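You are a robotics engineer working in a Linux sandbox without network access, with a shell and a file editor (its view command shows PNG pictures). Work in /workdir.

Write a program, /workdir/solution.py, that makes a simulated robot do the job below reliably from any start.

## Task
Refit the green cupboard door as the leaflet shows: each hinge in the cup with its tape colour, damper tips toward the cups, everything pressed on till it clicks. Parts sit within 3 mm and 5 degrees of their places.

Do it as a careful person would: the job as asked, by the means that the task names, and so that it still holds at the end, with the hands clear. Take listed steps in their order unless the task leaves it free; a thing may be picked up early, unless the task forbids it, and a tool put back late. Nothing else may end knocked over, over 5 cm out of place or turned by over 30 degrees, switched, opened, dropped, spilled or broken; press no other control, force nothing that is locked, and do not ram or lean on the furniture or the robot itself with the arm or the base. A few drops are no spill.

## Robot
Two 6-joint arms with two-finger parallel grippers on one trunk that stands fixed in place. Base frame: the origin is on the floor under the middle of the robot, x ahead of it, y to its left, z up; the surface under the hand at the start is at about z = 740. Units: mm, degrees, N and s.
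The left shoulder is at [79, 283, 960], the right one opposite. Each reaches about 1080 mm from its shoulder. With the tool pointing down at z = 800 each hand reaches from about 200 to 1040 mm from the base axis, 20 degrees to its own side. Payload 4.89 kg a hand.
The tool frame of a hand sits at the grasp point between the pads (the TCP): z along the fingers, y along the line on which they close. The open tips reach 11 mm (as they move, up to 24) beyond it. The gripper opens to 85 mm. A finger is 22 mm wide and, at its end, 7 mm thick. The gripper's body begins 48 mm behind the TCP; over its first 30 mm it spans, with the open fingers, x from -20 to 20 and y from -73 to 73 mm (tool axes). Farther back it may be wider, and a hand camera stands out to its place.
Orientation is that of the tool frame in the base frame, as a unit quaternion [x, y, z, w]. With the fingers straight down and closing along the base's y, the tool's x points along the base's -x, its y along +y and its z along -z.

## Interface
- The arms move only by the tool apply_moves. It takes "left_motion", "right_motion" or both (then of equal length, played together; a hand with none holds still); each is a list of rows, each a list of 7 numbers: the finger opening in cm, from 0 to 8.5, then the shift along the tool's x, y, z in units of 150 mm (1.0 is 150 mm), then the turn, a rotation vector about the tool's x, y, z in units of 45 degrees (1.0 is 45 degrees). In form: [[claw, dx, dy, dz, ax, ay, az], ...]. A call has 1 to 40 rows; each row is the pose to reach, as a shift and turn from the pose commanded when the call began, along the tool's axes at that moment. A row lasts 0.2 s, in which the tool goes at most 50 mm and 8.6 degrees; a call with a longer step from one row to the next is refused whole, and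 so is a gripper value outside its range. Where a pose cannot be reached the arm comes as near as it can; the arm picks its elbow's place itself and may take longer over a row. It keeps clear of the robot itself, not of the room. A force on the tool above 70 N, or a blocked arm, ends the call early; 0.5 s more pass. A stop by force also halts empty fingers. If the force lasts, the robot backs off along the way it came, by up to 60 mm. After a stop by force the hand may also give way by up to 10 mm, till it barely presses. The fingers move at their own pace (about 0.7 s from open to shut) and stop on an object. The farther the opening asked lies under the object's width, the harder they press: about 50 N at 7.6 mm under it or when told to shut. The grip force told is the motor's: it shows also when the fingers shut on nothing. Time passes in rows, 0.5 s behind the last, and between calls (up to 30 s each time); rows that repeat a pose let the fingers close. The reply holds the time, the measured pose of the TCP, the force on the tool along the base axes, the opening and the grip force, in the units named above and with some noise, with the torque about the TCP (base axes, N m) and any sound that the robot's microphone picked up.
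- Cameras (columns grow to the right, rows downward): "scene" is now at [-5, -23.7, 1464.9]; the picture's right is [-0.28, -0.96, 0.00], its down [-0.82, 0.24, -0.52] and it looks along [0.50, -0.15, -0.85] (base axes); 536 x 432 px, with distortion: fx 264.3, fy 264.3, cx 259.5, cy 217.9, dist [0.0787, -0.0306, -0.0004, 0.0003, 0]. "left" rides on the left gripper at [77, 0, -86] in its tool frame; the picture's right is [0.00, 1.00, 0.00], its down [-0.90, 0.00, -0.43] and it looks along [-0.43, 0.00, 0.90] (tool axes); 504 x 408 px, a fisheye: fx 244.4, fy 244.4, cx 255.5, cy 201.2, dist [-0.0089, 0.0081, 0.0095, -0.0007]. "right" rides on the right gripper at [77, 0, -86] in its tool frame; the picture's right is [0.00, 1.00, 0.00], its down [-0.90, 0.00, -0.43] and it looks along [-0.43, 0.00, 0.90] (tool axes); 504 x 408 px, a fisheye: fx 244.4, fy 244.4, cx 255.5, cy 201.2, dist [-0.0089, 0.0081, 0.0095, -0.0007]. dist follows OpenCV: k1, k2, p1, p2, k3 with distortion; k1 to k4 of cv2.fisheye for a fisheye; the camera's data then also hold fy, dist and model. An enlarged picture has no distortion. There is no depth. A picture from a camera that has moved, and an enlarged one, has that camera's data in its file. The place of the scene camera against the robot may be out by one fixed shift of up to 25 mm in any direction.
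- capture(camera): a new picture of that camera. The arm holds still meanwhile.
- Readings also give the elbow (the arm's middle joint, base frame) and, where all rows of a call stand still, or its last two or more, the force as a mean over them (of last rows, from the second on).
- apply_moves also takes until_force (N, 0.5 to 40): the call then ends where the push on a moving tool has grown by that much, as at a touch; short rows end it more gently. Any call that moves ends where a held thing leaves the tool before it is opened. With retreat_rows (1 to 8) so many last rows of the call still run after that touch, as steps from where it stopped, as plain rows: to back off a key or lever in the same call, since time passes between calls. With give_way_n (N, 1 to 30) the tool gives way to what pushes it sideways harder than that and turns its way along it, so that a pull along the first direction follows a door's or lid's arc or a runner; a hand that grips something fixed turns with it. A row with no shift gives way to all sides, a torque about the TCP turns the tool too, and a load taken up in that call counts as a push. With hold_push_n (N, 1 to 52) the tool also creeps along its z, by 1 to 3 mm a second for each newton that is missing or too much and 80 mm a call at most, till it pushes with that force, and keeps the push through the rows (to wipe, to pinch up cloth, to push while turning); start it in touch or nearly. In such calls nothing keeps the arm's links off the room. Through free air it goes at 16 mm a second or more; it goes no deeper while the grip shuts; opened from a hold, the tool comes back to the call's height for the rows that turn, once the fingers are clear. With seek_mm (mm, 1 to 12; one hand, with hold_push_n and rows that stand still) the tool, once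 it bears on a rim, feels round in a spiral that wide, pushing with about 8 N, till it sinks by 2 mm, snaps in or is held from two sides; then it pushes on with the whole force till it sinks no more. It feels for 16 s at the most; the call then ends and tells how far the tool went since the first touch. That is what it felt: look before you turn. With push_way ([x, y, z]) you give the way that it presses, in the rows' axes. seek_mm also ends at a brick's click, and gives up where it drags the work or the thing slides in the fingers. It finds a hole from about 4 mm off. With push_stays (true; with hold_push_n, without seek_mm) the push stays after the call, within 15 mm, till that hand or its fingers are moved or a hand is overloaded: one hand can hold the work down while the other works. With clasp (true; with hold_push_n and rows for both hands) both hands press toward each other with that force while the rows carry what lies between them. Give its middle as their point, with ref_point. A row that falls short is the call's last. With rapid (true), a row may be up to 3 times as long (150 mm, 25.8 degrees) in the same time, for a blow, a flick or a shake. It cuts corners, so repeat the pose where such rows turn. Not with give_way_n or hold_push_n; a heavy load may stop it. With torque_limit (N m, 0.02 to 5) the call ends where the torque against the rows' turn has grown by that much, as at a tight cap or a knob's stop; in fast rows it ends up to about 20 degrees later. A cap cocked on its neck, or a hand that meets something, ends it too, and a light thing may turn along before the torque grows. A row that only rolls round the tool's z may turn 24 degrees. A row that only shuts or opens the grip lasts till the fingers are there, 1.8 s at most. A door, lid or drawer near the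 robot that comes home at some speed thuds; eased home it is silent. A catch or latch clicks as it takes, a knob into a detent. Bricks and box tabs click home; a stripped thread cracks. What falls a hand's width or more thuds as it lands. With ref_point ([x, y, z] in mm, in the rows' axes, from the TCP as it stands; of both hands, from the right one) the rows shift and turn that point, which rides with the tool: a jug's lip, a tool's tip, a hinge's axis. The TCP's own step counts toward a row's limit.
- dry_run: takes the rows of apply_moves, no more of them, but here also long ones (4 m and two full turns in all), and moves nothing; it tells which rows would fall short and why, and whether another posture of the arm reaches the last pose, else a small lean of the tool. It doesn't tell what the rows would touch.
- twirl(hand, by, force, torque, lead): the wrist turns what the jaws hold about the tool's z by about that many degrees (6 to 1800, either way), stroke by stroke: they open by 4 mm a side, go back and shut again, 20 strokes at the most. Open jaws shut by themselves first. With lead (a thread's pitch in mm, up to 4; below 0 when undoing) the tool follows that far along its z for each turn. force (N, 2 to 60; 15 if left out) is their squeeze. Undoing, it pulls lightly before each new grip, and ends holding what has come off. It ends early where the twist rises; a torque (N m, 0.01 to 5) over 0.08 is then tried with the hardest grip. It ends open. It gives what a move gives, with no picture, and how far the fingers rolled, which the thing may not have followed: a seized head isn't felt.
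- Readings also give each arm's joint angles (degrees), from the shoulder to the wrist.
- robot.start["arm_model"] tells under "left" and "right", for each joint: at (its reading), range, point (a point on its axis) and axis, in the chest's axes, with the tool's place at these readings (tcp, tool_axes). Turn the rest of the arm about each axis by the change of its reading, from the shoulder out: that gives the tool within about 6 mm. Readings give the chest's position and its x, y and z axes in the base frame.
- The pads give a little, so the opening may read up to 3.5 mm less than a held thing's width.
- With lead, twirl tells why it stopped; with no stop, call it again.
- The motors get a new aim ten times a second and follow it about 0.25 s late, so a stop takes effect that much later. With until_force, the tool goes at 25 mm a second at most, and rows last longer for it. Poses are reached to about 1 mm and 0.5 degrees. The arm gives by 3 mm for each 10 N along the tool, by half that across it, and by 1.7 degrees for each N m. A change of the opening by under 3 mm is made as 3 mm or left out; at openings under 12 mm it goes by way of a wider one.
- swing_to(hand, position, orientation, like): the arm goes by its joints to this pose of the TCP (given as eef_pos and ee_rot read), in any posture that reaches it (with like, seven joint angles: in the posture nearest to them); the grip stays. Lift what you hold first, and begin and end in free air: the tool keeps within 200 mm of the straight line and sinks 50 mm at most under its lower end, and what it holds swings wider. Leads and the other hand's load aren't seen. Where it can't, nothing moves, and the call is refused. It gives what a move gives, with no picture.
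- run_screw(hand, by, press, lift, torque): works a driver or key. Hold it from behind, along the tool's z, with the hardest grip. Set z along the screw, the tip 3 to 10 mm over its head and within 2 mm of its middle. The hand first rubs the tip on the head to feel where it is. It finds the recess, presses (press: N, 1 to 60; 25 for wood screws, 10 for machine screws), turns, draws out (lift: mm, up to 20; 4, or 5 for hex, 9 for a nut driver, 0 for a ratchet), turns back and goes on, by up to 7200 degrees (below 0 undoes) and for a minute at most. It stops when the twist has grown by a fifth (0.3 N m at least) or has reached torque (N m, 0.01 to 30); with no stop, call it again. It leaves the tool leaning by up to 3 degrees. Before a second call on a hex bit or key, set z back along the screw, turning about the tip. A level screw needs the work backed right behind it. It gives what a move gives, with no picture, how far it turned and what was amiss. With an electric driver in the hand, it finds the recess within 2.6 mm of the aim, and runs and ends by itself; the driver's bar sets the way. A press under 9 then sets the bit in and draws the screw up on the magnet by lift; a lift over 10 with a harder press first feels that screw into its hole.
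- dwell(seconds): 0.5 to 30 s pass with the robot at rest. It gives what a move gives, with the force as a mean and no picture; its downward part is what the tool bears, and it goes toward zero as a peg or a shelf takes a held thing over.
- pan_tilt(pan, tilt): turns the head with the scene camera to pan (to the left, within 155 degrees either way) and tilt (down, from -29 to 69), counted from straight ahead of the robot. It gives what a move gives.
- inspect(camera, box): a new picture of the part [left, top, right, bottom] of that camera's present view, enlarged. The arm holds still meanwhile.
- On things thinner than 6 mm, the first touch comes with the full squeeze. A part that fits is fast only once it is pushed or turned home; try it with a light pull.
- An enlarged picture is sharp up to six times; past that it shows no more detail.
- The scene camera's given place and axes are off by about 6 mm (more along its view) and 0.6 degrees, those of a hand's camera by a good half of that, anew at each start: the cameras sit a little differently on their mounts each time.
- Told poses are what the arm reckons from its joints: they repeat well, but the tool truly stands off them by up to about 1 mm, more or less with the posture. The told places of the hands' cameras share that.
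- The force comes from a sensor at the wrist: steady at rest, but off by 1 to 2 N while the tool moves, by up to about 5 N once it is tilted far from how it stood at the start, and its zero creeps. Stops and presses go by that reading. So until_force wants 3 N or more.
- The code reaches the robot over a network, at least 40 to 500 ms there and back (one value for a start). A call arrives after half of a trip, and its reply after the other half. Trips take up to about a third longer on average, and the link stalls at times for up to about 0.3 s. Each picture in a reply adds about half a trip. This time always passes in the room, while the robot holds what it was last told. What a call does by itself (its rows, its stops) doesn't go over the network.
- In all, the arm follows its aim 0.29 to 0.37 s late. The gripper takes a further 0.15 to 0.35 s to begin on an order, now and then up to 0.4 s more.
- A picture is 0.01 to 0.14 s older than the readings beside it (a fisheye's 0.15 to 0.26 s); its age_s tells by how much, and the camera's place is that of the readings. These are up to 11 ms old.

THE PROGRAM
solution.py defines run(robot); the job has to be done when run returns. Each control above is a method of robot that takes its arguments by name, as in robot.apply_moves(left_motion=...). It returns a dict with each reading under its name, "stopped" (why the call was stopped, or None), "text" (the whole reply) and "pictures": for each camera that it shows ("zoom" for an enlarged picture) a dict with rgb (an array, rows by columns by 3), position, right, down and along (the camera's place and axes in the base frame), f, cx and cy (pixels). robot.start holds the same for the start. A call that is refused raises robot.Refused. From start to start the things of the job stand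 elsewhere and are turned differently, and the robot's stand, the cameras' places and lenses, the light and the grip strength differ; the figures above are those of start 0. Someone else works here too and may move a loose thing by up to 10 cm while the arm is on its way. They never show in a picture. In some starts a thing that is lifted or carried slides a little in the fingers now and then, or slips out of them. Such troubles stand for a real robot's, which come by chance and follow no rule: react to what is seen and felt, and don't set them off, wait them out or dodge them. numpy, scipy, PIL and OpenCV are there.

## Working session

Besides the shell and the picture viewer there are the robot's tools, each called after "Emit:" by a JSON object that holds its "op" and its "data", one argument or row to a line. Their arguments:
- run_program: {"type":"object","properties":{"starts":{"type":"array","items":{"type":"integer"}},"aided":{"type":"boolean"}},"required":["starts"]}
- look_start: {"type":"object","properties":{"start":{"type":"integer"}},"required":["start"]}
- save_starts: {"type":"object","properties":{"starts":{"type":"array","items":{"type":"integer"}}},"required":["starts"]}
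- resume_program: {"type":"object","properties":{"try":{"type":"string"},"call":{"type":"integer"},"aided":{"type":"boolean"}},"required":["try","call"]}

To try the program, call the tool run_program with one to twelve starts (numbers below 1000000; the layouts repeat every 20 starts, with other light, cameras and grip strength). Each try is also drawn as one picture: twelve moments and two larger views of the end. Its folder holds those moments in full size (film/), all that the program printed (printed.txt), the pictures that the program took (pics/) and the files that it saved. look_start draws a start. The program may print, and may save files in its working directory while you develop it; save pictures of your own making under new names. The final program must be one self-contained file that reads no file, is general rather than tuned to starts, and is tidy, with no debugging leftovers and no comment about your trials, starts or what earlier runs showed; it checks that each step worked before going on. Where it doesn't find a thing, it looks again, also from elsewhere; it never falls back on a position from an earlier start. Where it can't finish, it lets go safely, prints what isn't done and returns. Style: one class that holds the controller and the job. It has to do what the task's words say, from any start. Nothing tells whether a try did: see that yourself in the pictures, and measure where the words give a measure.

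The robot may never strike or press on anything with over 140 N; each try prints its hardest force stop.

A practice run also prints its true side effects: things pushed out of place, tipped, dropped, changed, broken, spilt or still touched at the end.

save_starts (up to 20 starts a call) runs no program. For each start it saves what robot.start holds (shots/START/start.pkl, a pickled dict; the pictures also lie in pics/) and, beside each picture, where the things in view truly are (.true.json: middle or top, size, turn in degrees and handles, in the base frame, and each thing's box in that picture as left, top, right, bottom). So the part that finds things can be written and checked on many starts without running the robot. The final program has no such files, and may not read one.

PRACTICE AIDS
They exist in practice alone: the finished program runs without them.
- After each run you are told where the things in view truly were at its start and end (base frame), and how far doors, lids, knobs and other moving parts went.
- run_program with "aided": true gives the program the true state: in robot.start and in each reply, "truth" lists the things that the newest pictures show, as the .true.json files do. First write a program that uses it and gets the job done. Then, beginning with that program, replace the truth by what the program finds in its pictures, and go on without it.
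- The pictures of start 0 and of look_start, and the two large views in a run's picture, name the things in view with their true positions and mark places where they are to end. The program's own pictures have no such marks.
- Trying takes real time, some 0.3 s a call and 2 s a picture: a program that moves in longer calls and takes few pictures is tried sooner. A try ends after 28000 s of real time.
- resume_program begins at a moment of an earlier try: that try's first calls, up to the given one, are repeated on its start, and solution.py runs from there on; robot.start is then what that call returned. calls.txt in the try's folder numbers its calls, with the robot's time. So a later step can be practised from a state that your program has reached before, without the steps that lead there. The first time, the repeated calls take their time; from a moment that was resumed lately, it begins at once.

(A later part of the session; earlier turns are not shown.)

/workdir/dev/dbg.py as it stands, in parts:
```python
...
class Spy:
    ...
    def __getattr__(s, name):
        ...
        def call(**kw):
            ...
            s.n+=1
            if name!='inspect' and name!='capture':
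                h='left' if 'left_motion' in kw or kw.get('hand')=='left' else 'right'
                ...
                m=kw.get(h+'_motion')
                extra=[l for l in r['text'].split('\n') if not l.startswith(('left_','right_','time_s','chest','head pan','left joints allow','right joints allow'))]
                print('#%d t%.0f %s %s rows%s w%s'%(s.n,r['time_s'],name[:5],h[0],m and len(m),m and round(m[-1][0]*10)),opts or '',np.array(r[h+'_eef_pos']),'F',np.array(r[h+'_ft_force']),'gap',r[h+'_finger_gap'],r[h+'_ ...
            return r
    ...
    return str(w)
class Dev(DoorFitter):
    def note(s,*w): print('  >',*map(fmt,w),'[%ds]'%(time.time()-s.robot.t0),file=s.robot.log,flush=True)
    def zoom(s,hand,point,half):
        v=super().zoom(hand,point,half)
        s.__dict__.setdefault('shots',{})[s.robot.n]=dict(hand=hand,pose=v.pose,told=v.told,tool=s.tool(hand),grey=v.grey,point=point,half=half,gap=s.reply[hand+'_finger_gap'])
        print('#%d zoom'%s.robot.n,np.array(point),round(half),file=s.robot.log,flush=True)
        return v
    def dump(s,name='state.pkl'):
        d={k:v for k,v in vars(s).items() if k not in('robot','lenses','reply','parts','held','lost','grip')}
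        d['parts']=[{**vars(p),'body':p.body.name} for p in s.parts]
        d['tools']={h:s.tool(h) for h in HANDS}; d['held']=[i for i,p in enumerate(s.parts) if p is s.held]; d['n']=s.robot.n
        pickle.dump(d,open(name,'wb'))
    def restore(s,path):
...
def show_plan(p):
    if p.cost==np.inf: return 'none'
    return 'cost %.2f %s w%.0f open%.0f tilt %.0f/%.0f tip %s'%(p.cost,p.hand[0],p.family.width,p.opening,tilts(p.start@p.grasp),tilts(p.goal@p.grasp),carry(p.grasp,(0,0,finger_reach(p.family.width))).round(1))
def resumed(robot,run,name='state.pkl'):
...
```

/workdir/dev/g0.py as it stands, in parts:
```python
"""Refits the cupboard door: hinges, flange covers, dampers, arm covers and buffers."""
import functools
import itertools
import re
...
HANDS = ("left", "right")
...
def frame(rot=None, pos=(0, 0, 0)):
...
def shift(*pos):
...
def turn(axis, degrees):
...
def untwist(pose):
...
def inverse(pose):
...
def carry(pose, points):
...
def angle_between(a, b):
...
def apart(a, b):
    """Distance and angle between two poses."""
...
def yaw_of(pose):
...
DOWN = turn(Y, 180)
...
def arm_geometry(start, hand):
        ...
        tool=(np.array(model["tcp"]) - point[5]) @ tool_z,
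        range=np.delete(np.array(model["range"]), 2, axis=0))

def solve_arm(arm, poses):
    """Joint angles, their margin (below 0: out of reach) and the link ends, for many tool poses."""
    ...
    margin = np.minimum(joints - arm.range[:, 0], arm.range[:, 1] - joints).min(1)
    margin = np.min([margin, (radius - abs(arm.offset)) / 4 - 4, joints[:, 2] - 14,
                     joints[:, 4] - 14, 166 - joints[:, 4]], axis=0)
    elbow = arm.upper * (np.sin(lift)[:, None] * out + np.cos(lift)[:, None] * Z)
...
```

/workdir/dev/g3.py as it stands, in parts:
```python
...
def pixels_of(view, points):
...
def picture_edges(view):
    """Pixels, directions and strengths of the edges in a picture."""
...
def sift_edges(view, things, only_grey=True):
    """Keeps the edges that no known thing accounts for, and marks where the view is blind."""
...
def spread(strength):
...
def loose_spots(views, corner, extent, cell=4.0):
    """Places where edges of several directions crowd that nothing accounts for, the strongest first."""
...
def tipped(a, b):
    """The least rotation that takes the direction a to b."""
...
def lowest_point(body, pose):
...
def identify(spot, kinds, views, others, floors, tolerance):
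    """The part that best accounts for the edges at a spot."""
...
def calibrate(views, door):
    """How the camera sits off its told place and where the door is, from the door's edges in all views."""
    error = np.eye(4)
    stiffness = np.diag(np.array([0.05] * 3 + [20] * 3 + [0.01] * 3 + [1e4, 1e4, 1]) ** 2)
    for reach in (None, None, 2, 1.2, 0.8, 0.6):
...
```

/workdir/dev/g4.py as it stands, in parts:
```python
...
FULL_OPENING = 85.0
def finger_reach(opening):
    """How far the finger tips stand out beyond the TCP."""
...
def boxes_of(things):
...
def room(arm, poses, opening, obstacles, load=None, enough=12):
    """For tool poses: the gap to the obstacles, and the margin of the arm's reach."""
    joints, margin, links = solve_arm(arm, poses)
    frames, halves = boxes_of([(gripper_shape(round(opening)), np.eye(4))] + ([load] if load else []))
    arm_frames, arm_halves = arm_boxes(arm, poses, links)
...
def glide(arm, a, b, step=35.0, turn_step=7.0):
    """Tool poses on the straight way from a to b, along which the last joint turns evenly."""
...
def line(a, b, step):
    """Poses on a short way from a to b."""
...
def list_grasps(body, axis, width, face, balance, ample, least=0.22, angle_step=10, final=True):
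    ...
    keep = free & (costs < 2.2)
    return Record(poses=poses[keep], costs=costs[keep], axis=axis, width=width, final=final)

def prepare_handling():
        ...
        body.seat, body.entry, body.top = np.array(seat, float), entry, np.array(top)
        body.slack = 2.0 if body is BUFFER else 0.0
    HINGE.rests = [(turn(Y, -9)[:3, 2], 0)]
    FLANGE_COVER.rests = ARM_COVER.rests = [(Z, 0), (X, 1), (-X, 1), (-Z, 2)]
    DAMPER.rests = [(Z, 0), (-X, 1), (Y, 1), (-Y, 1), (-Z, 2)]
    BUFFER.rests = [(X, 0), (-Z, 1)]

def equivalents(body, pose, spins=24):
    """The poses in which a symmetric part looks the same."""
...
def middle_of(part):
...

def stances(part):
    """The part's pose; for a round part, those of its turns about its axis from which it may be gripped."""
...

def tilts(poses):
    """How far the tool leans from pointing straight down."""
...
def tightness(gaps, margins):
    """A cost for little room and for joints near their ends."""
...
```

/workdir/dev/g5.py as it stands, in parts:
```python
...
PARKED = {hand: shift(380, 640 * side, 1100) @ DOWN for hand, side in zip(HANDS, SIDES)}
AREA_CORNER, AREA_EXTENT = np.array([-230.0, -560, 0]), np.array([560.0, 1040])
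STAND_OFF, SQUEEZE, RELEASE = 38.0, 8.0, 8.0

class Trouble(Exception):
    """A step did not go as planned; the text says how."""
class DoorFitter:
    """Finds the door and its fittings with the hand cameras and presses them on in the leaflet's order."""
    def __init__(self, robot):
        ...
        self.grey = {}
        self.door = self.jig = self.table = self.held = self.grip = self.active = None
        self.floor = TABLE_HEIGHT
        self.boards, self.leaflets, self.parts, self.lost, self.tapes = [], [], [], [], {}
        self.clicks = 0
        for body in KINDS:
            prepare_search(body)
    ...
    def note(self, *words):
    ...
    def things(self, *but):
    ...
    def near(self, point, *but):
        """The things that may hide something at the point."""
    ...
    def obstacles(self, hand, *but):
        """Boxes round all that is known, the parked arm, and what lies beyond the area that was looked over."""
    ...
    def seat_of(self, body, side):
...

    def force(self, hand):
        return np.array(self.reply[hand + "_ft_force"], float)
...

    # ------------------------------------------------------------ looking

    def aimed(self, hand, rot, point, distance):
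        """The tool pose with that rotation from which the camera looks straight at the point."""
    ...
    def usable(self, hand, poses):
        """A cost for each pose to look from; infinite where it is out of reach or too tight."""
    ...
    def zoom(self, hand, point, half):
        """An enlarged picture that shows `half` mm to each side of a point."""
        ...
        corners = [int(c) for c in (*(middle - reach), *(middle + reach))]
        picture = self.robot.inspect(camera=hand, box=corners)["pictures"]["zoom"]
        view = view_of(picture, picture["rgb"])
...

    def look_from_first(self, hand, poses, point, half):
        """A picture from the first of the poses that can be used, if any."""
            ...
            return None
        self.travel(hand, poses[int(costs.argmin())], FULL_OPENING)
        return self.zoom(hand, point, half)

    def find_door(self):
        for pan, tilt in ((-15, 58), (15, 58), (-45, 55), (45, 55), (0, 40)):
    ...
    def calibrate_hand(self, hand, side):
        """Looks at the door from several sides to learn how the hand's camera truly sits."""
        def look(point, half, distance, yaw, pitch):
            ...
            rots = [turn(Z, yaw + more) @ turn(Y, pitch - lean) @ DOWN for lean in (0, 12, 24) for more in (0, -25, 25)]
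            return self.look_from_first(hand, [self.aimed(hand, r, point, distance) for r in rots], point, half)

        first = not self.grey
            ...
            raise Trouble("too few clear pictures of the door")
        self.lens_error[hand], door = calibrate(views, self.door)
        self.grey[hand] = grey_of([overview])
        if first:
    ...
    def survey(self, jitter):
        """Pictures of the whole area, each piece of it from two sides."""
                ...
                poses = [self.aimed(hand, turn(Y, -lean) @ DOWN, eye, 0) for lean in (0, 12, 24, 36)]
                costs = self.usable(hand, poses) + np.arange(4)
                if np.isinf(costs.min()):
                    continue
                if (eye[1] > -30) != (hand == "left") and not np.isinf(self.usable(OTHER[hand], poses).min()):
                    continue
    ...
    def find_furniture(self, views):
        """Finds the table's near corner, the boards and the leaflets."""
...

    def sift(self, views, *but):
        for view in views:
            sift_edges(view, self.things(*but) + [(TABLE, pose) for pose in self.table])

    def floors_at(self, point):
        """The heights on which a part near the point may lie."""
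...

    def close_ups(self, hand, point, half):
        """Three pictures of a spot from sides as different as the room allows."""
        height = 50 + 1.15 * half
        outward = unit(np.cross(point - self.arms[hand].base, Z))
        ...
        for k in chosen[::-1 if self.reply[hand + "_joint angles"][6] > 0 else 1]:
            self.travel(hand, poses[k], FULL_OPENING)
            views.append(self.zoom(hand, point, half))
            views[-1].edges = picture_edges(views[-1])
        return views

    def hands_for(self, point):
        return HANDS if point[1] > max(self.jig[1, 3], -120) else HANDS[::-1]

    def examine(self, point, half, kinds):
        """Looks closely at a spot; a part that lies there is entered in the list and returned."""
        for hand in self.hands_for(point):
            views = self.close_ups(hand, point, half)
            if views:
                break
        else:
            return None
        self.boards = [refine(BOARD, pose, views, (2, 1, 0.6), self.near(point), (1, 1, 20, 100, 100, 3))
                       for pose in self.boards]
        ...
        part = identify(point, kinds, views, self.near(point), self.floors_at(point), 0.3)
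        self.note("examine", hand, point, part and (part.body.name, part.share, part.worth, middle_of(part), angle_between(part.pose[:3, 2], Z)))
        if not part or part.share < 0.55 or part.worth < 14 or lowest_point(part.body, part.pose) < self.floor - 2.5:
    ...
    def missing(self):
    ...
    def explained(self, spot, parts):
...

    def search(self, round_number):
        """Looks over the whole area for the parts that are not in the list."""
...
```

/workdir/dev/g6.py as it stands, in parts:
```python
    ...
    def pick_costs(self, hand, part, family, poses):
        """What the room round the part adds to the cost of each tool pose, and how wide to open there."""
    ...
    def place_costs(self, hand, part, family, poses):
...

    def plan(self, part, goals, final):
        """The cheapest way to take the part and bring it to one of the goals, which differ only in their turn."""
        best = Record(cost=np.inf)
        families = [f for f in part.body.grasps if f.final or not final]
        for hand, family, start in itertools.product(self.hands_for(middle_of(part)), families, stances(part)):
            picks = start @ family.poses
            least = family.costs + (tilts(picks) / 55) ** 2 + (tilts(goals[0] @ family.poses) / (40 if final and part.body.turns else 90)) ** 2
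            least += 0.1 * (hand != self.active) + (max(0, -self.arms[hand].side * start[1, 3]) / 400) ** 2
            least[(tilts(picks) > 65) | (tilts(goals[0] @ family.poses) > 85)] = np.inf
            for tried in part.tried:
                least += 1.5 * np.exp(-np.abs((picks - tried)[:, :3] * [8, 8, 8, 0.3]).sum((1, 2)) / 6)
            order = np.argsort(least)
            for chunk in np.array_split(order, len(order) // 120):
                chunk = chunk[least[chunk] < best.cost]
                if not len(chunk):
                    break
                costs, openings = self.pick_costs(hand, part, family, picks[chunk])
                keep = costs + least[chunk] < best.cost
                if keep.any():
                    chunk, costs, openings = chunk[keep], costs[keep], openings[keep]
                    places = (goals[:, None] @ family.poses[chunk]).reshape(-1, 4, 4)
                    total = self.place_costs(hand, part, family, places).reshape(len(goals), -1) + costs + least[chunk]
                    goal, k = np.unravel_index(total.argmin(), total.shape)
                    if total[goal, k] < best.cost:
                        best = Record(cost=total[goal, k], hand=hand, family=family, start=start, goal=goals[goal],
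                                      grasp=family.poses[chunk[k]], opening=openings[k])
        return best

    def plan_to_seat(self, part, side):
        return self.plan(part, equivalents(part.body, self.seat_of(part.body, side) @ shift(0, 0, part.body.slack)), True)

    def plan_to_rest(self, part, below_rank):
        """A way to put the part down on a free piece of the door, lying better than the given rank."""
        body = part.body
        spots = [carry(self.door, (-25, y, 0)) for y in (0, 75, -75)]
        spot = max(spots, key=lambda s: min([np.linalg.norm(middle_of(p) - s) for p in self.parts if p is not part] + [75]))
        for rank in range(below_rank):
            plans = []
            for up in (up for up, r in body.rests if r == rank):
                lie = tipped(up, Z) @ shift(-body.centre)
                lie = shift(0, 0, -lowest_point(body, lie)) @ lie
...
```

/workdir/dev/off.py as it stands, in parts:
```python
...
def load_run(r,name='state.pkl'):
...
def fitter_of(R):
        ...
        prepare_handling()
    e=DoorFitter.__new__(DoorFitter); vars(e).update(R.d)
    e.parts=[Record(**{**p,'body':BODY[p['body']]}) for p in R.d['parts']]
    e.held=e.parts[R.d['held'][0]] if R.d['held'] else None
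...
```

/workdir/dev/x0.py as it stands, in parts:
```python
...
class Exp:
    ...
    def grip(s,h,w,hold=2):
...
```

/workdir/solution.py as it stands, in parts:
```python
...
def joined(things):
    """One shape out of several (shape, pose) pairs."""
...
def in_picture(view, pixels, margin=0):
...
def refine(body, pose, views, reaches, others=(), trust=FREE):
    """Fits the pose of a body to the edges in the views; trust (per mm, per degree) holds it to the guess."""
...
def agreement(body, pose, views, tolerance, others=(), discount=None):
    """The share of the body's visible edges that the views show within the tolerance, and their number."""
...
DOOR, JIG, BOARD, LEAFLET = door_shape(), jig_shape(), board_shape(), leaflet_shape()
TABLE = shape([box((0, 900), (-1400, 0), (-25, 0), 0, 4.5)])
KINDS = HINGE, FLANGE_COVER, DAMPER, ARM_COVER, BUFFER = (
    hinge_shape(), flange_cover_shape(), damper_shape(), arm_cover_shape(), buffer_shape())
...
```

```bash
cd /workdir; python3 - <<'EOF'
s=open('dev/g0.py').read()
s=s.replace('''        range=np.delete(np.array(model["range"]), 2, axis=0))''','''        range=np.delete(np.array(model["range"]), 2, axis=0), barred=[])''')
s=s.replace('''joints[:, 2] - 14,
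''','''joints[:, 2] - 14, 160 - joints[:, 2],
''')
open('dev/g0.py','w').write(s)

s=open('dev/g3.py').read()
s=s.replace('''    """How the camera sits off its told place and where the door is, from the door's edges in all views."""''','''    """How the camera sits off its told place, and where the door lies at its known height, from its edges."""''')
s=s.replace("[0.01] * 3 + [1e4, 1e4, 1]","[0.01, 0.01, 1e3, 1e4, 1e4, 1]")
open('dev/g3.py','w').write(s)

s=open('dev/g4.py').read()
s=s.replace('''    joints, margin, links = solve_arm(arm, poses)
    frames, halves = boxes_of([(gripper''','''    _, margin, links = solve_arm(arm, poses)
    for pose in arm.barred:
        margin[(np.linalg.norm(((poses - pose) @ [[0, 80], [0, 0], [-arm.tool, -90], [1, 1]])[:, :3], axis=1)
                < (45, 70)).all(1)] = -1
    frames, halves = boxes_of([(gripper''')
s=s.replace("return Record(poses=poses[keep], costs=costs[keep], axis=axis, width=width, final=final)","return Record(poses=poses[keep], costs=costs[keep], axis=axis, width=width, balance=balance, final=final)")
old=s[s.index('def stances('):s.index('def tilts(')]
new='''def stances(part, family, final):
    """Poses from which to plan a grasp, with a price: the part's own, and one into which the jaws may right it."""
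    up = part.pose[2, :3]
    if not part.body.turns:
        level = part.pose @ turn(Z, np.degrees(np.arctan2(up[1], up[0])))
        return [(level @ turn(Z, angle), 0) for angle in ((0, -18, 18) if abs(up[2]) < 0.8 else range(0, 180, 30))]
    slope = abs(angle_between(family.axis, up) - 90)
    if final or not 8 < slope < 36:
        return [(part.pose, 0)]
    righting = tipped(family.axis, family.axis - up * (up @ family.axis))
    return [(part.pose, 0), (part.pose @ shift(family.balance) @ righting @ inverse(shift(family.balance)), 0.5 + slope / 30)]


def rank_of(part):
    """How many turns over the part is from lying right."""
    return max(part.body.rests, key=lambda rest: rest[0] @ part.pose[2, :3])[1] if part.body.turns else 0


'''
s=s.replace(old,new)
s=s.replace("BUFFER.rests = [(X, 0), (-Z, 1)]","BUFFER.rests = [(X, 0), (-Z, 1)]")
open('dev/g4.py','w').write(s)

s=open('dev/g5.py').read()
old=s[s.index('    def force(self'):s.index('    # ------------------------------------------------------------ looking')]
new='''    def call(self, name, **arguments):
        reply = getattr(self.robot, name)(**arguments)
        self.clicks += bool(re.search(r"heard:.*(snap|click)", reply["text"]))
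        return reply

    def rows(self, hand, poses):
        changes = np.array([untwist(inverse(self.tool(hand)) @ pose) for pose in poses])
        rows = np.column_stack([np.full(len(poses), self.opening[hand] / 10), changes[:, :3] / 150,
                                np.degrees(changes[:, 3:]) / 45])
        return {hand + "_motion": rows.round(5).tolist()}

    def play(self, hand, poses, rest=1, **options):
        """Leads the tool through the poses; tells why it stopped early, if it did."""
        poses = list(poses) + [poses[-1]] * rest
        for first in range(0, len(poses), 40):
            self.reply = self.call("apply_moves", **self.rows(hand, poses[first:first + 40]), **options)
            if self.reply["stopped"] or "out of reach" in self.reply["text"]:
                return self.reply["stopped"] or "out of reach"
        return None

    def slide(self, hand, goal, step=8.0, rest=1, **options):
        return self.play(hand, line(self.tool(hand), goal, step), rest, **options)

    def withdraw(self, hand, goal):
        """Goes straight to a pose close by, also when the arm is still sprung from a push."""
        for _ in range(3):
            self.slide(hand, goal, 7, 3)
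            if apart(self.tool(hand), goal)[0] < 3:
                break

    def set_opening(self, hand, opening):
        self.opening[hand] = float(np.clip(opening, 0, FULL_OPENING))
        self.play(hand, [self.tool(hand)], 5)

    def ways(self, hand, start, goal, opening, load, obstacles):
        """Lists of tool poses from start to goal that keep clear of everything, the lowest first."""
        arm, top = self.arms[hand], max(start[2, 3], goal[2, 3])
        ends, _ = room(arm, np.array([start, goal]), opening, obstacles, load)
        for ample, lift, aside in itertools.product((10, 2), (None, 0, 20, 45, 80, 140, 230), (0, 100, -100)):
            if lift is None and aside:
                continue
            ups = [] if lift is None else [shift(aside, 0, top + lift - p[2, 3]) @ p for p in (start, goal)]
            corners = [start, *(p for p, end in zip(ups, (start, goal)) if apart(p, end)[0] > 1), goal]
            legs = [glide(arm, a, b) for a, b in zip(corners, corners[1:])]
            if any(leg is None for leg in legs):
                continue
            poses = sum(legs, [])
            if np.abs(np.diff(solve_arm(arm, [start] + poses)[0], axis=0)).max() > 25:
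                continue
            dense = np.array([p for a, b in zip([start] + poses, poses) for p in line(a, b, 9)])
            away = [np.linalg.norm(dense[:, :2, 3] - p[:2, 3], axis=1) + 20 * np.abs(dense - p)[:, :3, :3].max((1, 2))
                    for p in (start, goal)]
            needed = np.minimum(ample, np.min([end - 1.5 + 0.15 * a for end, a in zip(ends, away)], axis=0))
            if (room(arm, dense, opening, obstacles, load)[0] >= needed).all():
                yield poses

    def route(self, hand, start, goal, opening, part=None, beyond=()):
        """The first clear way that the arm can follow; a goal that has none is avoided from then on."""
        load = part and (part.body, part.in_hand)
        for poses in itertools.islice(self.ways(hand, start, goal, opening, load, self.obstacles(hand, part)), 6):
            trial = [start, *poses[::len(poses) // 30 + 1], goal, *beyond]
            if "fall short" not in self.call("dry_run", **self.rows(hand, trial))["text"]:
                return poses
        self.arms[hand].barred.append(goal)
        raise Trouble(f"there is no clear way for the {hand} hand")

    def travel(self, hand, goal, opening=None):
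        """Goes to a pose by a clear way and lets the arm settle."""
        if self.active not in (None, hand):
            self.park(self.active)
        self.active = hand
        opening = self.opening[hand] if opening is None else opening
        poses = self.route(hand, self.tool(hand), goal, max(opening, self.reply[hand + "_finger_gap"]), self.held)
        self.opening[hand] = opening
        stopped = self.play(hand, poses, rest=4)
        if stopped or apart(self.tool(hand), goal)[0] > 6:
            raise Trouble(f"the {hand} hand did not get there ({stopped})")

    def park(self, hand):
        self.active = hand
        self.travel(hand, PARKED[hand], FULL_OPENING)
        self.active = None

    def touch(self, hand, point, yaw, depth):
        """Lowers the shut finger tips onto a point, going up to `depth` past it; returns the pose that was aimed at."""
        poses = np.array([shift(point) @ turn(Z, yaw + more) @ DOWN @ shift(0, 0, -finger_reach(0))
                          for more in range(0, 360, 90)])
        costs = tightness(*room(self.arms[hand], shift(0, 0, 1.5) @ poses, 0, self.obstacles(hand), enough=3))
        if np.isinf(costs.min()):
            raise Trouble("there is no room for the finger tips")
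        pose = poses[np.argmin(costs + [apart(self.tool(hand), p)[1] / 400 for p in poses])]
        self.travel(hand, shift(0, 0, depth + 10) @ pose, 0)
        self.withdraw(hand, shift(0, 0, depth + 2) @ pose)
        if not self.slide(hand, shift(0, 0, -depth) @ pose, 1.5, 2, until_force=4):
            self.withdraw(hand, shift(0, 0, 30) @ pose)
            raise Trouble("the finger tips felt nothing")
        return pose

'''
s=s.replace(old,new)
s=s.replace('picture = self.robot.inspect(camera=hand, box=corners)','picture = self.call("inspect", camera=hand, box=corners)')
old=s[s.index('    def look_from_first('):s.index('    def find_door(')]
new='''    def go_to_first(self, hand, poses, price=0.5):
        """Takes the open hand to the first of the poses that can be used, and tells whether there was one."""
        for _ in range(3):
            costs = self.usable(hand, poses) + price * np.arange(len(poses))
            if np.isinf(costs.min()):
                break
            with contextlib.suppress(Trouble):
                self.travel(hand, poses[int(costs.argmin())], FULL_OPENING)
                return True
        return False

'''
s=s.replace(old,new)
s=s.replace('''            return self.look_from_first(hand, [self.aimed(hand, r, point, distance) for r in rots], point, half)
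''','''            if self.go_to_first(hand, [self.aimed(hand, r, point, distance) for r in rots]):
                return self.zoom(hand, point, half)
            return None
''')
s=s.replace('''        self.lens_error[hand], door = calibrate(views, self.door)
''','''        aim = self.touch(hand, carry(self.door, (60, 40 * side, 0)), 0, 4 if not first else 14)
        felt = shift(0, 0, self.tool(hand)[2, 3] - aim[2, 3]) @ self.door
        self.withdraw(hand, shift(0, 0, 40) @ self.tool(hand))
        self.lens_error[hand], door = calibrate(views, felt)
''')
s=s.replace('''                costs = self.usable(hand, poses) + np.arange(4)
                if np.isinf(costs.min()):
                    continue
''','').replace('''                self.travel(hand, poses[int(costs.argmin())], FULL_OPENING)
                stations.remove((row, k))''','''                if not self.go_to_first(hand, poses, 1):
                    continue
                stations.remove((row, k))''')
s=s.replace('''            self.travel(hand, poses[k], FULL_OPENING)
            views.append(self.zoom(hand, point, half))
            views[-1].edges = picture_edges(views[-1])
        return views
''','''            if self.go_to_first(hand, poses[np.argsort(spread[k])]):
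                views.append(self.zoom(hand, point, half))
                views[-1].edges = picture_edges(views[-1])
        return views if len(views) > 1 else None
''')
old=s[s.index('    def search('):]
new='''    def pursue(self, views, corner, extent):
        """Examines the spots in an area where the pictures show something that is not in the list."""
        self.sift(views)
        spots = [s for s in loose_spots(views, np.r_[corner[:2], self.floor + 12], extent)
                 if all((carry(inverse(pose), s)[:2] * [1, -1] > 0).all() for pose in self.table)]
        hints, count = [], 2 * len(KINDS) - len(self.parts)
        for spot in spots[:40]:
            shown = [v for v in views if in_picture(v, pixels_of(v, spot), 15)]
            wanted = [b for b in self.missing() if b is not HINGE or sum(h.body is b for h in hints + self.parts) < 2]
            if shown and wanted and not self.explained(spot, hints + self.parts):
                hint = identify(spot, wanted, shown, self.near(spot), self.floors_at(spot), 0.5)
                self.note("hint", spot, hint and (hint.body.name, hint.share, hint.worth))
                if hint and hint.worth > (40 if hint.body is HINGE else 4):
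                    hints.append(hint)
                    self.sift(shown, *((h.body, h.pose) for h in hints))
            if sum(h.worth > 14 for h in hints) > count:
                break
        hints.sort(key=lambda h: -h.worth)
        hints[:count] = sorted(hints[:count], key=lambda h: (self.hands_for(middle_of(h))[0] != self.active, middle_of(h)[0]))
        places = [(middle_of(h), h.body.size.max() / 2 + 20) for h in hints]
        for point, half in places + [(s, 45) for s in spots[:3 + count] if not self.explained(s, hints)]:
            if self.missing() and not self.explained(point, self.parts):
                self.examine(point, max(half, 40), [b for b in KINDS if b is not HINGE or half > 60])

    def search_area(self):
        """Looks over the whole area, from other standpoints each time."""
        views = self.survey(np.array([25, 45, 0]) * (0, 1, -1)[self.searches % 3])
        self.searches += 1
        self.find_furniture(views)
        self.pursue(views, self.jig[:3, 3] + AREA_CORNER, AREA_EXTENT)

    def search_near(self, part):
        """Looks for a part where it last was, and then round that place."""
        point = middle_of(part)
        point[2] = min(point[2], max(self.floors_at(point)) + 12)
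        if not self.examine(point, part.body.size.max() / 2 + 25, [part.body]):
            self.pursue(self.close_ups(point, 150), point - 135, (270, 270))
'''
s=s.replace(old,new)
s=s.replace('''    def sift(self, views, *but):
        for view in views:
            sift_edges(view, self.things(*but) + [(TABLE, pose) for pose in self.table])
''','''    def sift(self, views, *more):
        for view in views:
            sift_edges(view, [*self.things(), *((TABLE, pose) for pose in self.table), *more])
''')
s=s.replace('''    def close_ups(self, hand, point, half):
        """Three pictures of a spot from sides as different as the room allows."""
''','''    def close_ups(self, point, half):
        for hand in self.hands_for(point):
            views = self.look_round(hand, point, half)
            if views:
                return views
        return []

    def look_round(self, hand, point, half):
        """Three pictures of a spot from sides as different as the room allows."""
''')
s=s.replace('''        for hand in self.hands_for(point):
            views = self.close_ups(hand, point, half)
            if views:
                break
        else:
            return None
''','''        views = self.close_ups(point, half)
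        if not views:
            return None
''').replace('self.note("examine", hand, point,','self.note("examine", self.active, point,')
s=s.replace('''        return HANDS if point[1] > max(self.jig[1, 3], -120) else HANDS[::-1]
''','''        """Both hands, the one that is better placed for the point first."""
        border = max(self.jig[1, 3], -120) + {"left": -80, "right": 80, None: 0}[self.active]
        return HANDS if point[1] > border else HANDS[::-1]
''')
s=s.replace("        self.clicks = 0\n","        self.clicks = self.searches = 0\n")
open('dev/g5.py','w').write(s)
s=open('dev/g0.py').read().replace('import functools\n','import contextlib\nimport functools\n'); open('dev/g0.py','w').write(s)

s=open('dev/g6.py').read()
s=s[:s.index('    def plan(self')]+'''    def plan(self, part, goals, final):
        """The cheapest way to take the part and bring it to one of the goals, which differ only in their turn."""
        best = Record(cost=np.inf)
        options = [(hand, family, *stance) for hand in self.hands_for(middle_of(part)) for family in part.body.grasps
                   if family.final or not final for stance in stances(part, family, final)]
        for hand, family, start, price in options:
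            picks, leans = start @ family.poses, tilts(goals[0] @ family.poses)
            least = family.costs + (tilts(picks) / 55) ** 2 + (leans / (40 if final and part.body.turns else 90)) ** 2
            least += price + 0.1 * (hand != self.active) + (max(0, -self.arms[hand].side * start[1, 3]) / 400) ** 2
            least[(tilts(picks) > 65) | (leans > 85)] = np.inf
            for tried in part.tried:
                least += 1.5 * np.exp(-np.abs((picks - tried)[:, :3] * [8, 8, 8, 0.3]).sum((1, 2)) / 6)
            for chunk in np.array_split(np.argsort(least), len(least) // 120):
                chunk = chunk[least[chunk] < best.cost]
                if not len(chunk):
                    break
                costs, openings = self.pick_costs(hand, part, family, picks[chunk])
                keep = costs + least[chunk] < best.cost
                if keep.any():
                    chunk, costs, openings = chunk[keep], costs[keep], openings[keep]
                    places = (goals[:, None] @ family.poses[chunk]).reshape(-1, 4, 4)
                    total = self.place_costs(hand, part, family, places).reshape(len(goals), -1) + costs + least[chunk]
                    goal, k = np.unravel_index(total.argmin(), total.shape)
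                    if total[goal, k] < best.cost:
                        best = Record(cost=total[goal, k], hand=hand, family=family, goal=goals[goal], opening=openings[k],
                                      pick=inverse(part.pose) @ picks[chunk[k]], grasp=family.poses[chunk[k]])
        return best

    def plan_to_seat(self, part, side):
        return self.plan(part, equivalents(part.body, self.seat_of(part.body, side) @ shift(0, 0, part.body.slack)), True)

    def resting_places(self, part, up):
        """Poses on a free piece of the door in which the given direction of the part points up."""
        others = [middle_of(p) for p in self.parts if p is not part]
        spots = carry(self.door, [(-25, 0, 0), (-25, 75, 0), (-25, -75, 0), (45, 0, 0)])
        spot = max(spots, key=lambda s: min([70, *(np.linalg.norm(s - other) for other in others)]))
        lie = tipped(up, Z) @ shift(-part.body.centre)
        lie = shift(0, 0, -lowest_point(part.body, lie)) @ lie
        return np.array([shift(spot) @ turn(Z, yaw) @ lie for yaw in range(0, 360, 30)])

    def plan_to_rest(self, part):
        """A way to put the part down on the door, lying as nearly right as can be had."""
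        best = Record(cost=np.inf)
        for up, rank in part.body.rests:
            if best.cost == np.inf or rank == best.rank:
                plan = self.plan(part, self.resting_places(part, up), False)
                plan.rank = rank
                best = min(best, plan, key=lambda p: p.cost)
        return best

    def plan_step(self, part, side):
        """The plan for the part's next move, and whether it leads to its seat or to a rest on the way."""
        direct = self.plan_to_seat(part, side)
        if direct.cost > 1:
            rest = self.plan_to_rest(part)
            on_door = (np.abs(carry(inverse(self.door), middle_of(part))[:2]) < (60, 100)).all()
            if rest.cost < direct.cost and (rest.rank < rank_of(part) or not on_door or part.tried):
                pose, part.pose = part.pose, rest.goal
                onward = self.plan_to_seat(part, side).cost
                part.pose = pose
                if rest.cost + 0.6 + min(onward, 8) < direct.cost:
                    return rest, False
        return direct, True

    # ------------------------------------------------------------ handling

    def holds(self):
        return self.reply[self.active + "_finger_gap"] > self.opening[self.active] + 2.5

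    def forget(self, part):
        """Strikes a part from the list and notes where to look for it."""
        self.parts = [p for p in self.parts if p is not part]
        self.lost.append(part)

    def confirm(self, hand, part):
        """Checks from close by that the part lies where it was seen, and corrects its pose."""
        body, others = part.body, self.near(middle_of(part), part)
        view = self.zoom(hand, middle_of(part), body.size.max() / 2 + 16)
        pose = refine(body, part.pose, [view], (1.8, 1.2, 0.8, 0.5), others, (2, 2, 2, 3, 3, 3))
        share, count = agreement(body, pose, [view], 0.35, others)
        self.note("confirm", body.name, share, count, carry(pose, body.centre) - middle_of(part), apart(pose, part.pose)[1])
        if count > 12 and share < 0.45:
            self.forget(part)
            raise Trouble(f"the {body.name} no longer lies where it was seen")
        part.pose = pose if count > 12 else part.pose

    def take(self, part, plan):
        """Grips a part and lifts it, once it is sure that it can be carried to its goal."""
        hand, body, width = plan.hand, part.body, plan.family.width
        self.travel(hand, part.pose @ plan.pick @ shift(0, 0, -STAND_OFF), plan.opening)
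        self.confirm(hand, part)
        goal, place, part.in_hand = part.pose @ plan.pick, plan.goal @ plan.grasp, inverse(plan.grasp)
        self.route(hand, shift(0, 0, LIFT) @ goal, shift(0, 0, LIFT) @ place, width, part, [place])
        part.tried.append(goal)
        self.entry = self.tool(hand)
        stopped = (self.slide(hand, goal @ shift(0, 0, -6), 5, 2, until_force=5)
                   or self.slide(hand, goal, 2, 2, until_force=4))
        if stopped and apart(self.tool(hand), goal)[0] > 2:
            self.forget(part)
            raise Trouble(f"the fingers met something on the way to the {body.name}")
        part.in_hand = shift((inverse(self.tool(hand)) @ goal)[:3, 3] * [1, 0, 1]) @ part.in_hand
        self.set_opening(hand, width - SQUEEZE)
        if not self.holds() or self.reply[hand + "_finger_gap"] > plan.opening - 1.5:
            self.set_opening(hand, plan.opening)
            self.forget(part)
            raise Trouble(f"the fingers did not shut on the {body.name}")
        self.held, self.grip, self.entry = part, plan.family, None
        if self.slide(hand, shift(0, 0, LIFT) @ self.tool(hand), 5) or not self.holds():
            raise Trouble(f"the {body.name} did not come up")

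    def let_go(self):
        """Opens the fingers and draws them back."""
        hand, part = self.active, self.held
        part.pose = self.tool(hand) @ part.in_hand
        self.set_opening(hand, max(self.grip.width, self.reply[hand + "_finger_gap"]) + RELEASE)
        self.held = None
        self.withdraw(hand, self.tool(hand) @ shift(0, 0, -STAND_OFF))

    def set_down(self):
        """Puts the held part down on the door, or else right below the hand."""
        hand, part = self.active, self.held
        ups = [up for up, _ in part.body.rests] + [(self.tool(hand) @ part.in_hand)[2, :3]]
        for poses in (self.resting_places(part, up) @ inverse(part.in_hand) for up in ups):
            costs = self.place_costs(hand, part, self.grip, poses) + np.where(tilts(poses) > 86, np.inf, 0)
            costs += [apart(self.tool(hand), pose)[1] / 400 for pose in poses]
            if any(self.try_to_reach(hand, shift(0, 0, LIFT) @ poses[k]) for k in np.argsort(costs)[:3] if costs[k] < np.inf):
                break
        height = lowest_point(part.body, self.tool(hand) @ part.in_hand) - self.floor
        if self.holds():
            self.slide(hand, shift(0, 0, -height - 6) @ self.tool(hand), 1.7, until_force=4)
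        self.let_go()
        self.forget(part)

    def try_to_reach(self, hand, pose):
        """Tells whether the carrying is over, because the hand got there or has lost its load."""
        with contextlib.suppress(Trouble):
            self.travel(hand, pose)
            return True
        return not self.holds()

    def recover(self):
        """Leaves the active hand empty and in free air."""
        if self.held and self.holds():
            self.withdraw(self.active, shift(0, 0, 15) @ self.tool(self.active))
            self.set_down()
        elif self.held:
            self.held.pose = self.tool(self.active) @ self.held.in_hand
            self.forget(self.held)
            self.held = None
            self.withdraw(self.active, shift(0, 0, 40) @ self.tool(self.active))
        elif self.entry is not None:
            self.withdraw(self.active, self.entry)
        self.entry = None

    # ------------------------------------------------------------ fitting

    def door_in(self, views, part):
        """The motion that takes the door and what is fixed to it to where these pictures show them."""
        fixed = [(DOOR, np.eye(4))] + [(p.body, inverse(self.door) @ p.pose) for p in self.parts if p.side and p is not part]
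        body, screens = joined(fixed), [(part.body, part.pose), (JIG, self.jig)]
        door = refine(body, self.door, views, (2.5, 1.5, 0.8, 0.5), screens, (0.5, 0.5, 2, 100, 100, 5))
        share, count = agreement(body, door, views, 0.35, screens)
        self.note("door", share, count, (door - self.door)[:3, 3], yaw_of(door))
        if share < 0.35:
            raise Trouble("the door does not show where it was")
        return door @ inverse(self.door)

    def sight_held(self, view):
        """Measures how the part sits in the fingers, between which it may have slid or swung."""
        part, tool = self.held, self.tool(self.active)
        body, turning = part.body, np.where(self.grip.axis, 0.2, 3)

        def fit(in_hand, trust):
            pose = refine(body, tool @ in_hand, [view], (2, 1.3, 0.8, 0.5), trust=(trust, trust, trust, *turning))
            return agreement(body, pose, [view], 0.35)[0], pose

        share, pose = fit(part.in_hand, 2)
        self.note("held", share, untwist(inverse(tool @ part.in_hand) @ pose) * np.repeat([1, 57.3], 3))
        pivot = shift(0, 0, finger_reach(self.grip.width) - 6)
        slides = [pivot @ shift(x, 0, z) @ turn(Y, angle) @ inverse(pivot) @ part.in_hand
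                  for x in (-6, -3, 0, 3, 6) for z in (-3, 0, 3, 6) for angle in (-14, -7, 0, 7, 14)]
        slides.sort(key=lambda in_hand: -agreement(body, tool @ in_hand, [view], 1.0)[0])
        rival_share, rival = max((fit(in_hand, 0.3) for in_hand in [part.in_hand] + slides[:8]), key=lambda f: f[0])
        self.note("rival", rival_share, untwist(inverse(tool @ part.in_hand) @ rival) * np.repeat([1, 57.3], 3))
        if rival_share > share + 0.07:
            share, pose = rival_share, rival
        if share < 0.4:
            raise Trouble(f"the {body.name} does not show as it should in the fingers")
        part.pose, part.in_hand = pose, inverse(tool) @ pose

    def push(self, hand, force, **options):
        down = -self.tool(hand)[2, :3]
        return self.play(hand, [self.tool(hand)], 6, hold_push_n=force, push_way=down.round(4).tolist(), **options)

    def insert(self, part, side, plan):
        """Lines the held part up over its seat by sight, lowers it in by feel and lets go."""
        hand, body = plan.hand, part.body
        seat = nominal = shift(0, 0, -body.slack) @ plan.goal
        above = lambda height: shift(0, 0, height) @ seat @ inverse(part.in_hand)
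        left_to_go = lambda: (self.tool(hand) @ part.in_hand - seat)[2, 3]
        for _ in range(3):
            self.travel(hand, above(body.entry + 9))
            close = self.zoom(hand, carry(self.tool(hand) @ part.in_hand, body.centre), body.size.max() / 2 + 12)
            self.sight_held(close)
            seat = self.door_in([close, self.zoom(hand, seat[:3, 3], 85)], part) @ nominal
            if not body.turns:
                seat = frame((tipped(part.pose[:3, 2], Z) @ part.pose)[:3, :3], seat[:3, 3])
            if np.all(np.less(apart(self.tool(hand), above(body.entry + 9)), (4, 4))):
                break
        if room(self.arms[hand], above(body.slack + 2)[None], self.grip.width, self.obstacles(hand))[0][0] < 0:
            raise Trouble(f"the {body.name} has slid too far in the fingers")
        self.slide(hand, above(body.entry + 3), 3, 3)
        self.slide(hand, above(body.entry + 2), 3, 2)
        self.note("over", (self.tool(hand) @ part.in_hand - seat)[:3, 3])
        self.slide(hand, above(-5), 1.2, 2, until_force=7)
        self.note("touch", (self.tool(hand) @ part.in_hand - seat)[:3, 3], self.clicks)
        if self.holds() and left_to_go() > body.proud + 1.5:
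            self.push(hand, 12, seek_mm=4)
            self.note("seek", (self.tool(hand) @ part.in_hand - seat)[:3, 3], self.clicks)
        if not self.holds() or left_to_go() > body.proud + 2:
            raise Trouble(f"the {body.name} does not go into its place")
        self.let_go()

    def offset(self, part, seat, views):
        """How far the pictures show a part to be off its seat: sideways, upward, and in angle."""
        body, others = part.body, self.near(seat[:3, 3], part)
        error = self.door_in(views, part)
        poses = [refine(body, error @ guess, views, (2.5, 1.5, 0.8, 0.5), others, (1, 1, 1, 0.3, 0.3, 0.3))
                 for guess in (seat, shift(0, 0, body.proud) @ seat, part.pose)]
        share, pose = max(((agreement(body, p, views, 0.35, others)[0], p) for p in poses), key=lambda f: f[0])
        part.pose = inverse(error) @ pose
        away = (part.pose - seat)[:3, 3]
        angle = apart(part.pose, seat)[1] if body.turns else angle_between(part.pose[:3, 2], Z)
        self.note("offset", share, away, untwist(inverse(seat) @ part.pose)[3:] * 57.3)
        return (np.linalg.norm(away[:2]), away[2], angle) if share > 0.4 else (np.inf,) * 3

    def press(self, hand, part, seat):
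        """Presses a part home with the shut finger tips."""
        top = carry(seat, part.body.top) + max(0, (part.pose - seat)[2, 3]) * Z
        aim = self.touch(hand, top, yaw_of(seat), 6)
        self.note("tips touch", (self.tool(hand) - aim)[:3, 3], self.tool(hand)[2, 3] - finger_reach(0) - carry(seat, part.body.top)[2])
        for force in (25, 51):
            self.push(hand, force)
            self.note("tips push", force, self.tool(hand)[2, 3] - finger_reach(0) - carry(seat, part.body.top)[2], self.clicks)
        self.withdraw(hand, shift(0, 0, 30) @ aim)

    def fasten(self, part, side, plan):
        """Puts a held part in its place and presses it home; raises Trouble unless it is heard and seen to be so."""
        body, clicks = part.body, self.clicks
        seat = shift(0, 0, -body.slack) @ plan.goal
        self.insert(part, side, plan)
        middle, half = carry(seat, body.centre), body.size.max() / 2 + 25
        try:
            aside, up, angle = self.offset(part, seat, [self.zoom(plan.hand, middle, half), self.zoom(plan.hand, middle, 85)])
            for _ in range(3):
                if aside > 3 or up > body.proud + 3 or angle > 16:
                    break
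                if self.clicks == clicks:
                    self.press(plan.hand, part, seat)
                aside, up, angle = self.offset(part, seat, self.close_ups(middle, half + 15))
                if self.clicks > clicks and aside < 2.2 and abs(up) < 2 and angle < 4.5:
                    part.side = side
                    return
        finally:
            if not part.side:
                self.forget(part)
        raise Trouble(f"the {body.name} did not click home")

    # ------------------------------------------------------------ the job

    def choose(self, body, side):
        """The loose part to fit on that side; looks for it if it is not in the list."""
        for _ in range(4):
            while self.lost:
                self.search_near(self.lost.pop())
            loose = [p for p in self.parts if p.body is body and not p.side and (body is not HINGE or side == min(
                SIDES, key=lambda s: np.linalg.norm(p.tape - self.tapes[s])))]
            if loose:
                return max(loose, key=lambda p: side * middle_of(p)[1])
            if self.searches > 5:
                break
            self.search_area()
        raise Trouble(f"the {body.name} is not to be found")

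    def move_aside(self, parts):
        """Moves the first of the parts that can be gripped onto the door; tells whether there was one."""
        for part in parts:
            plan = self.plan_to_rest(part)
            if plan.cost < np.inf:
                self.note("aside", part.body.name, show_plan(plan))
                self.take(part, plan)
                self.set_down()
                return True
        return False

    def loose_near(self, body, pose, distance):
        """The loose small parts that lie within a distance of a body's outline, seen from above."""
        gap = lambda p: np.linalg.norm(np.maximum(
            np.abs(carry(inverse(pose), middle_of(p)) - body.centre) - body.size / 2, 0)[:2]) - p.body.size.max() / 2
        return sorted((p for p in self.parts if not p.side and p.pose is not pose and gap(p) < distance), key=gap)

    def advance(self, body, side):
        """Makes one move toward having a part of that kind in its place; tells whether it is there."""
        part = self.choose(body, side)
        if body is HINGE and self.move_aside(p for p in self.loose_near(HINGE, self.seat_of(HINGE, side), 40)
                                             if p is not part):
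            return False
        plan, final = self.plan_step(part, side)
        self.note("plan", body.name, side, final, show_plan(plan))
        if plan.cost == np.inf:
            if not self.move_aside(self.loose_near(body, part.pose, 45)):
                self.forget(part)
                raise Trouble(f"there is no way to grip the {body.name}")
            return False
        self.take(part, plan)
        if final:
            self.fasten(part, side, plan)
        else:
            self.set_down()
        return final

    def fit(self, body, side):
        for _ in range(14):
            try:
                if self.advance(body, side):
                    return
            except (Trouble, self.robot.Refused) as trouble:
                print(f"Trying again: {trouble}.")
                self.note("TROUBLE", trouble)
                self.recover()
        raise Trouble(f"the {body.name} could not be fitted")

    def get_ready(self):
        for hand in HANDS:
            self.park(hand)
        self.find_door()
        for hand, side in zip(HANDS, SIDES):
            self.calibrate_hand(hand, side)
        self.search_area()

    def fit_all(self):
        for body in KINDS:
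            for side in SIDES[::-1 if self.active == "right" else 1]:
                if not any(p.body is body and p.side == side for p in self.parts):
                    self.fit(body, side)

    def run(self):
        try:
            self.get_ready()
            self.fit_all()
        except (Trouble, self.robot.Refused) as trouble:
            print(f"Giving up: {trouble}.")
        with contextlib.suppress(Trouble, self.robot.Refused):
            self.recover()
            if self.active:
                self.park(self.active)
        undone = [f"{'left' if side > 0 else 'right'} {body.name}" for body in KINDS for side in SIDES
                  if not any(p.body is body and p.side == side for p in self.parts)]
        print("Not done: " + ", ".join(undone) + "." if undone else "The door is refitted.")
'''
open('dev/g6.py','w').write(s)
s=open('dev/g5.py').read()
s=s.replace('STAND_OFF, SQUEEZE, RELEASE = 38.0, 8.0, 8.0','STAND_OFF, LIFT, SQUEEZE, RELEASE = 38.0, 22.0, 8.0, 8.0').replace("self.grip = self.active = None","self.grip = self.active = self.entry = None")
open('dev/g5.py','w').write(s)
s=open('dev/g4.py').read()
s=s.replace("        body.slack = 2.0 if body is BUFFER else 0.0\n","        body.slack, body.proud = (2.0, 4.0) if body is BUFFER else (0.0, 2.5)\n")
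open('dev/g4.py','w').write(s)
s=open('dev/dbg.py').read()
s=s.replace("tilts(p.start@p.grasp)","p.ptilt")
s=s.replace("class Dev(DoorFitter):\n","""class Dev(DoorFitter):
    def plan(s,part,goals,final):
        p=super().plan(part,goals,final)
        if p.cost<np.inf: p.ptilt=tilts(part.pose@p.pick)
        return p
    def advance(s,body,side):
        while s.lost: s.search_near(s.lost.pop())
        s.dump(f'state{s.robot.n}.pkl',False); s.note('STATE',s.robot.n)
        return super().advance(body,side)
""")
s=s.replace("def dump(s,name='state.pkl'):","def dump(s,name='state.pkl',shots=True):").replace("        pickle.dump(d,open(name,'wb'))","        if not shots: d.pop('shots',None)\n        pickle.dump(d,open(name,'wb'))")
s=s.replace("            if name!='inspect' and name!='capture':","""            if name=='dry_run':
                if 'short' in r['text']: print('#%d dry'%s.n,len(list(kw.values())[0]),r['text'][:130],file=s.log,flush=True)
            elif name!='inspect' and name!='capture':""")
s=s.replace("'left joints allow','right joints allow'))]","'left joints allow','right joints allow','stopped in row'))]")
open('dev/dbg.py','w').write(s)
s=open('dev/off.py').read()
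s=s.replace("tilts(p.start@p.grasp)","getattr(p,'ptilt',-1)").replace("    e=DoorFitter.__new__(DoorFitter); vars(e).update(R.d)\n","""    class Off(DoorFitter):
        def plan(s,part,goals,final):
            p=super().plan(part,goals,final)
            if p.cost<np.inf: p.ptilt=tilts(part.pose@p.pick)
            return p
    e=Off.__new__(Off); vars(e).update(R.d)
    for a in e.arms.values(): vars(a).setdefault('barred',[])
""")
open('dev/off.py','w').write(s)
EOF
cat > dev/e6.py <<'EOF'
def run(robot):
    e=resumed(robot,'010_start20')
    try: e.fit_all()
    except Exception: print(traceback.format_exc()[-600:])
    e.dump()
EOF
cat > dev/e8.py <<'EOF'
def run(robot):
    e=Dev(Spy(robot))
    try: e.run()
    except Exception: print(traceback.format_exc()[-600:])
    e.dump(); print('real',round(time.time()-e.robot.t0),'cpu',round(time.process_time()))
EOF
dev/o <<'EOF'
R=load_run('010_start20'); e=fitter_of(R)
for b in KINDS:
    for side,p in zip(SIDES,sorted([p for p in e.parts if p.body is b],key=lambda p:-p.pose[1,3])):
        if b is HINGE: print([q.body.name for q in e.loose_near(HINGE,e.seat_of(HINGE,side),40)])
        t=time.time(); pl,fin=e.plan_step(p,side); print(b.name,fin,show_plan(pl),'%.1f'%(time.time()-t)); p.side=side; p.pose=e.seat_of(b,side)
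EOF
cat dev/g[0-6].py dev/dbg.py dev/e6.py > solution.py
```

```text
[]
hinge True cost 0.00 l w18 open30 tilt 0/0 tip [26.  0.  8.] 0.0
['buffer']
hinge False cost 1.98 r w18 open30 tilt 63/61 tip [27.9  0.  11.3] 0.4
flange cover True cost 0.81 l w70 open82 tilt 0/0 tip [10.   0.   1.5] 0.2
flange cover True cost 0.25 r w70 open82 tilt 9/0 tip [0.  0.  3.5] 0.0
damper True cost 0.21 l w25 open37 tilt 25/0 tip [-0.   0.   8.5] 0.0
damper True cost 0.23 r w25 open37 tilt 10/10 tip [-1.1  0.   8.5] 0.0
arm cover True cost 0.01 l w25 open37 tilt 0/0 tip [0.  0.  4.5] 0.0
arm cover False cost 0.83 r w27 open39 tilt 5/20 tip [ 0.  -2.6  7.3] 0.5
buffer False cost 0.12 r w14 open26 tilt 2/2 tip [-3.9  0.   4.6] 1.8
buffer True none 2.9
```

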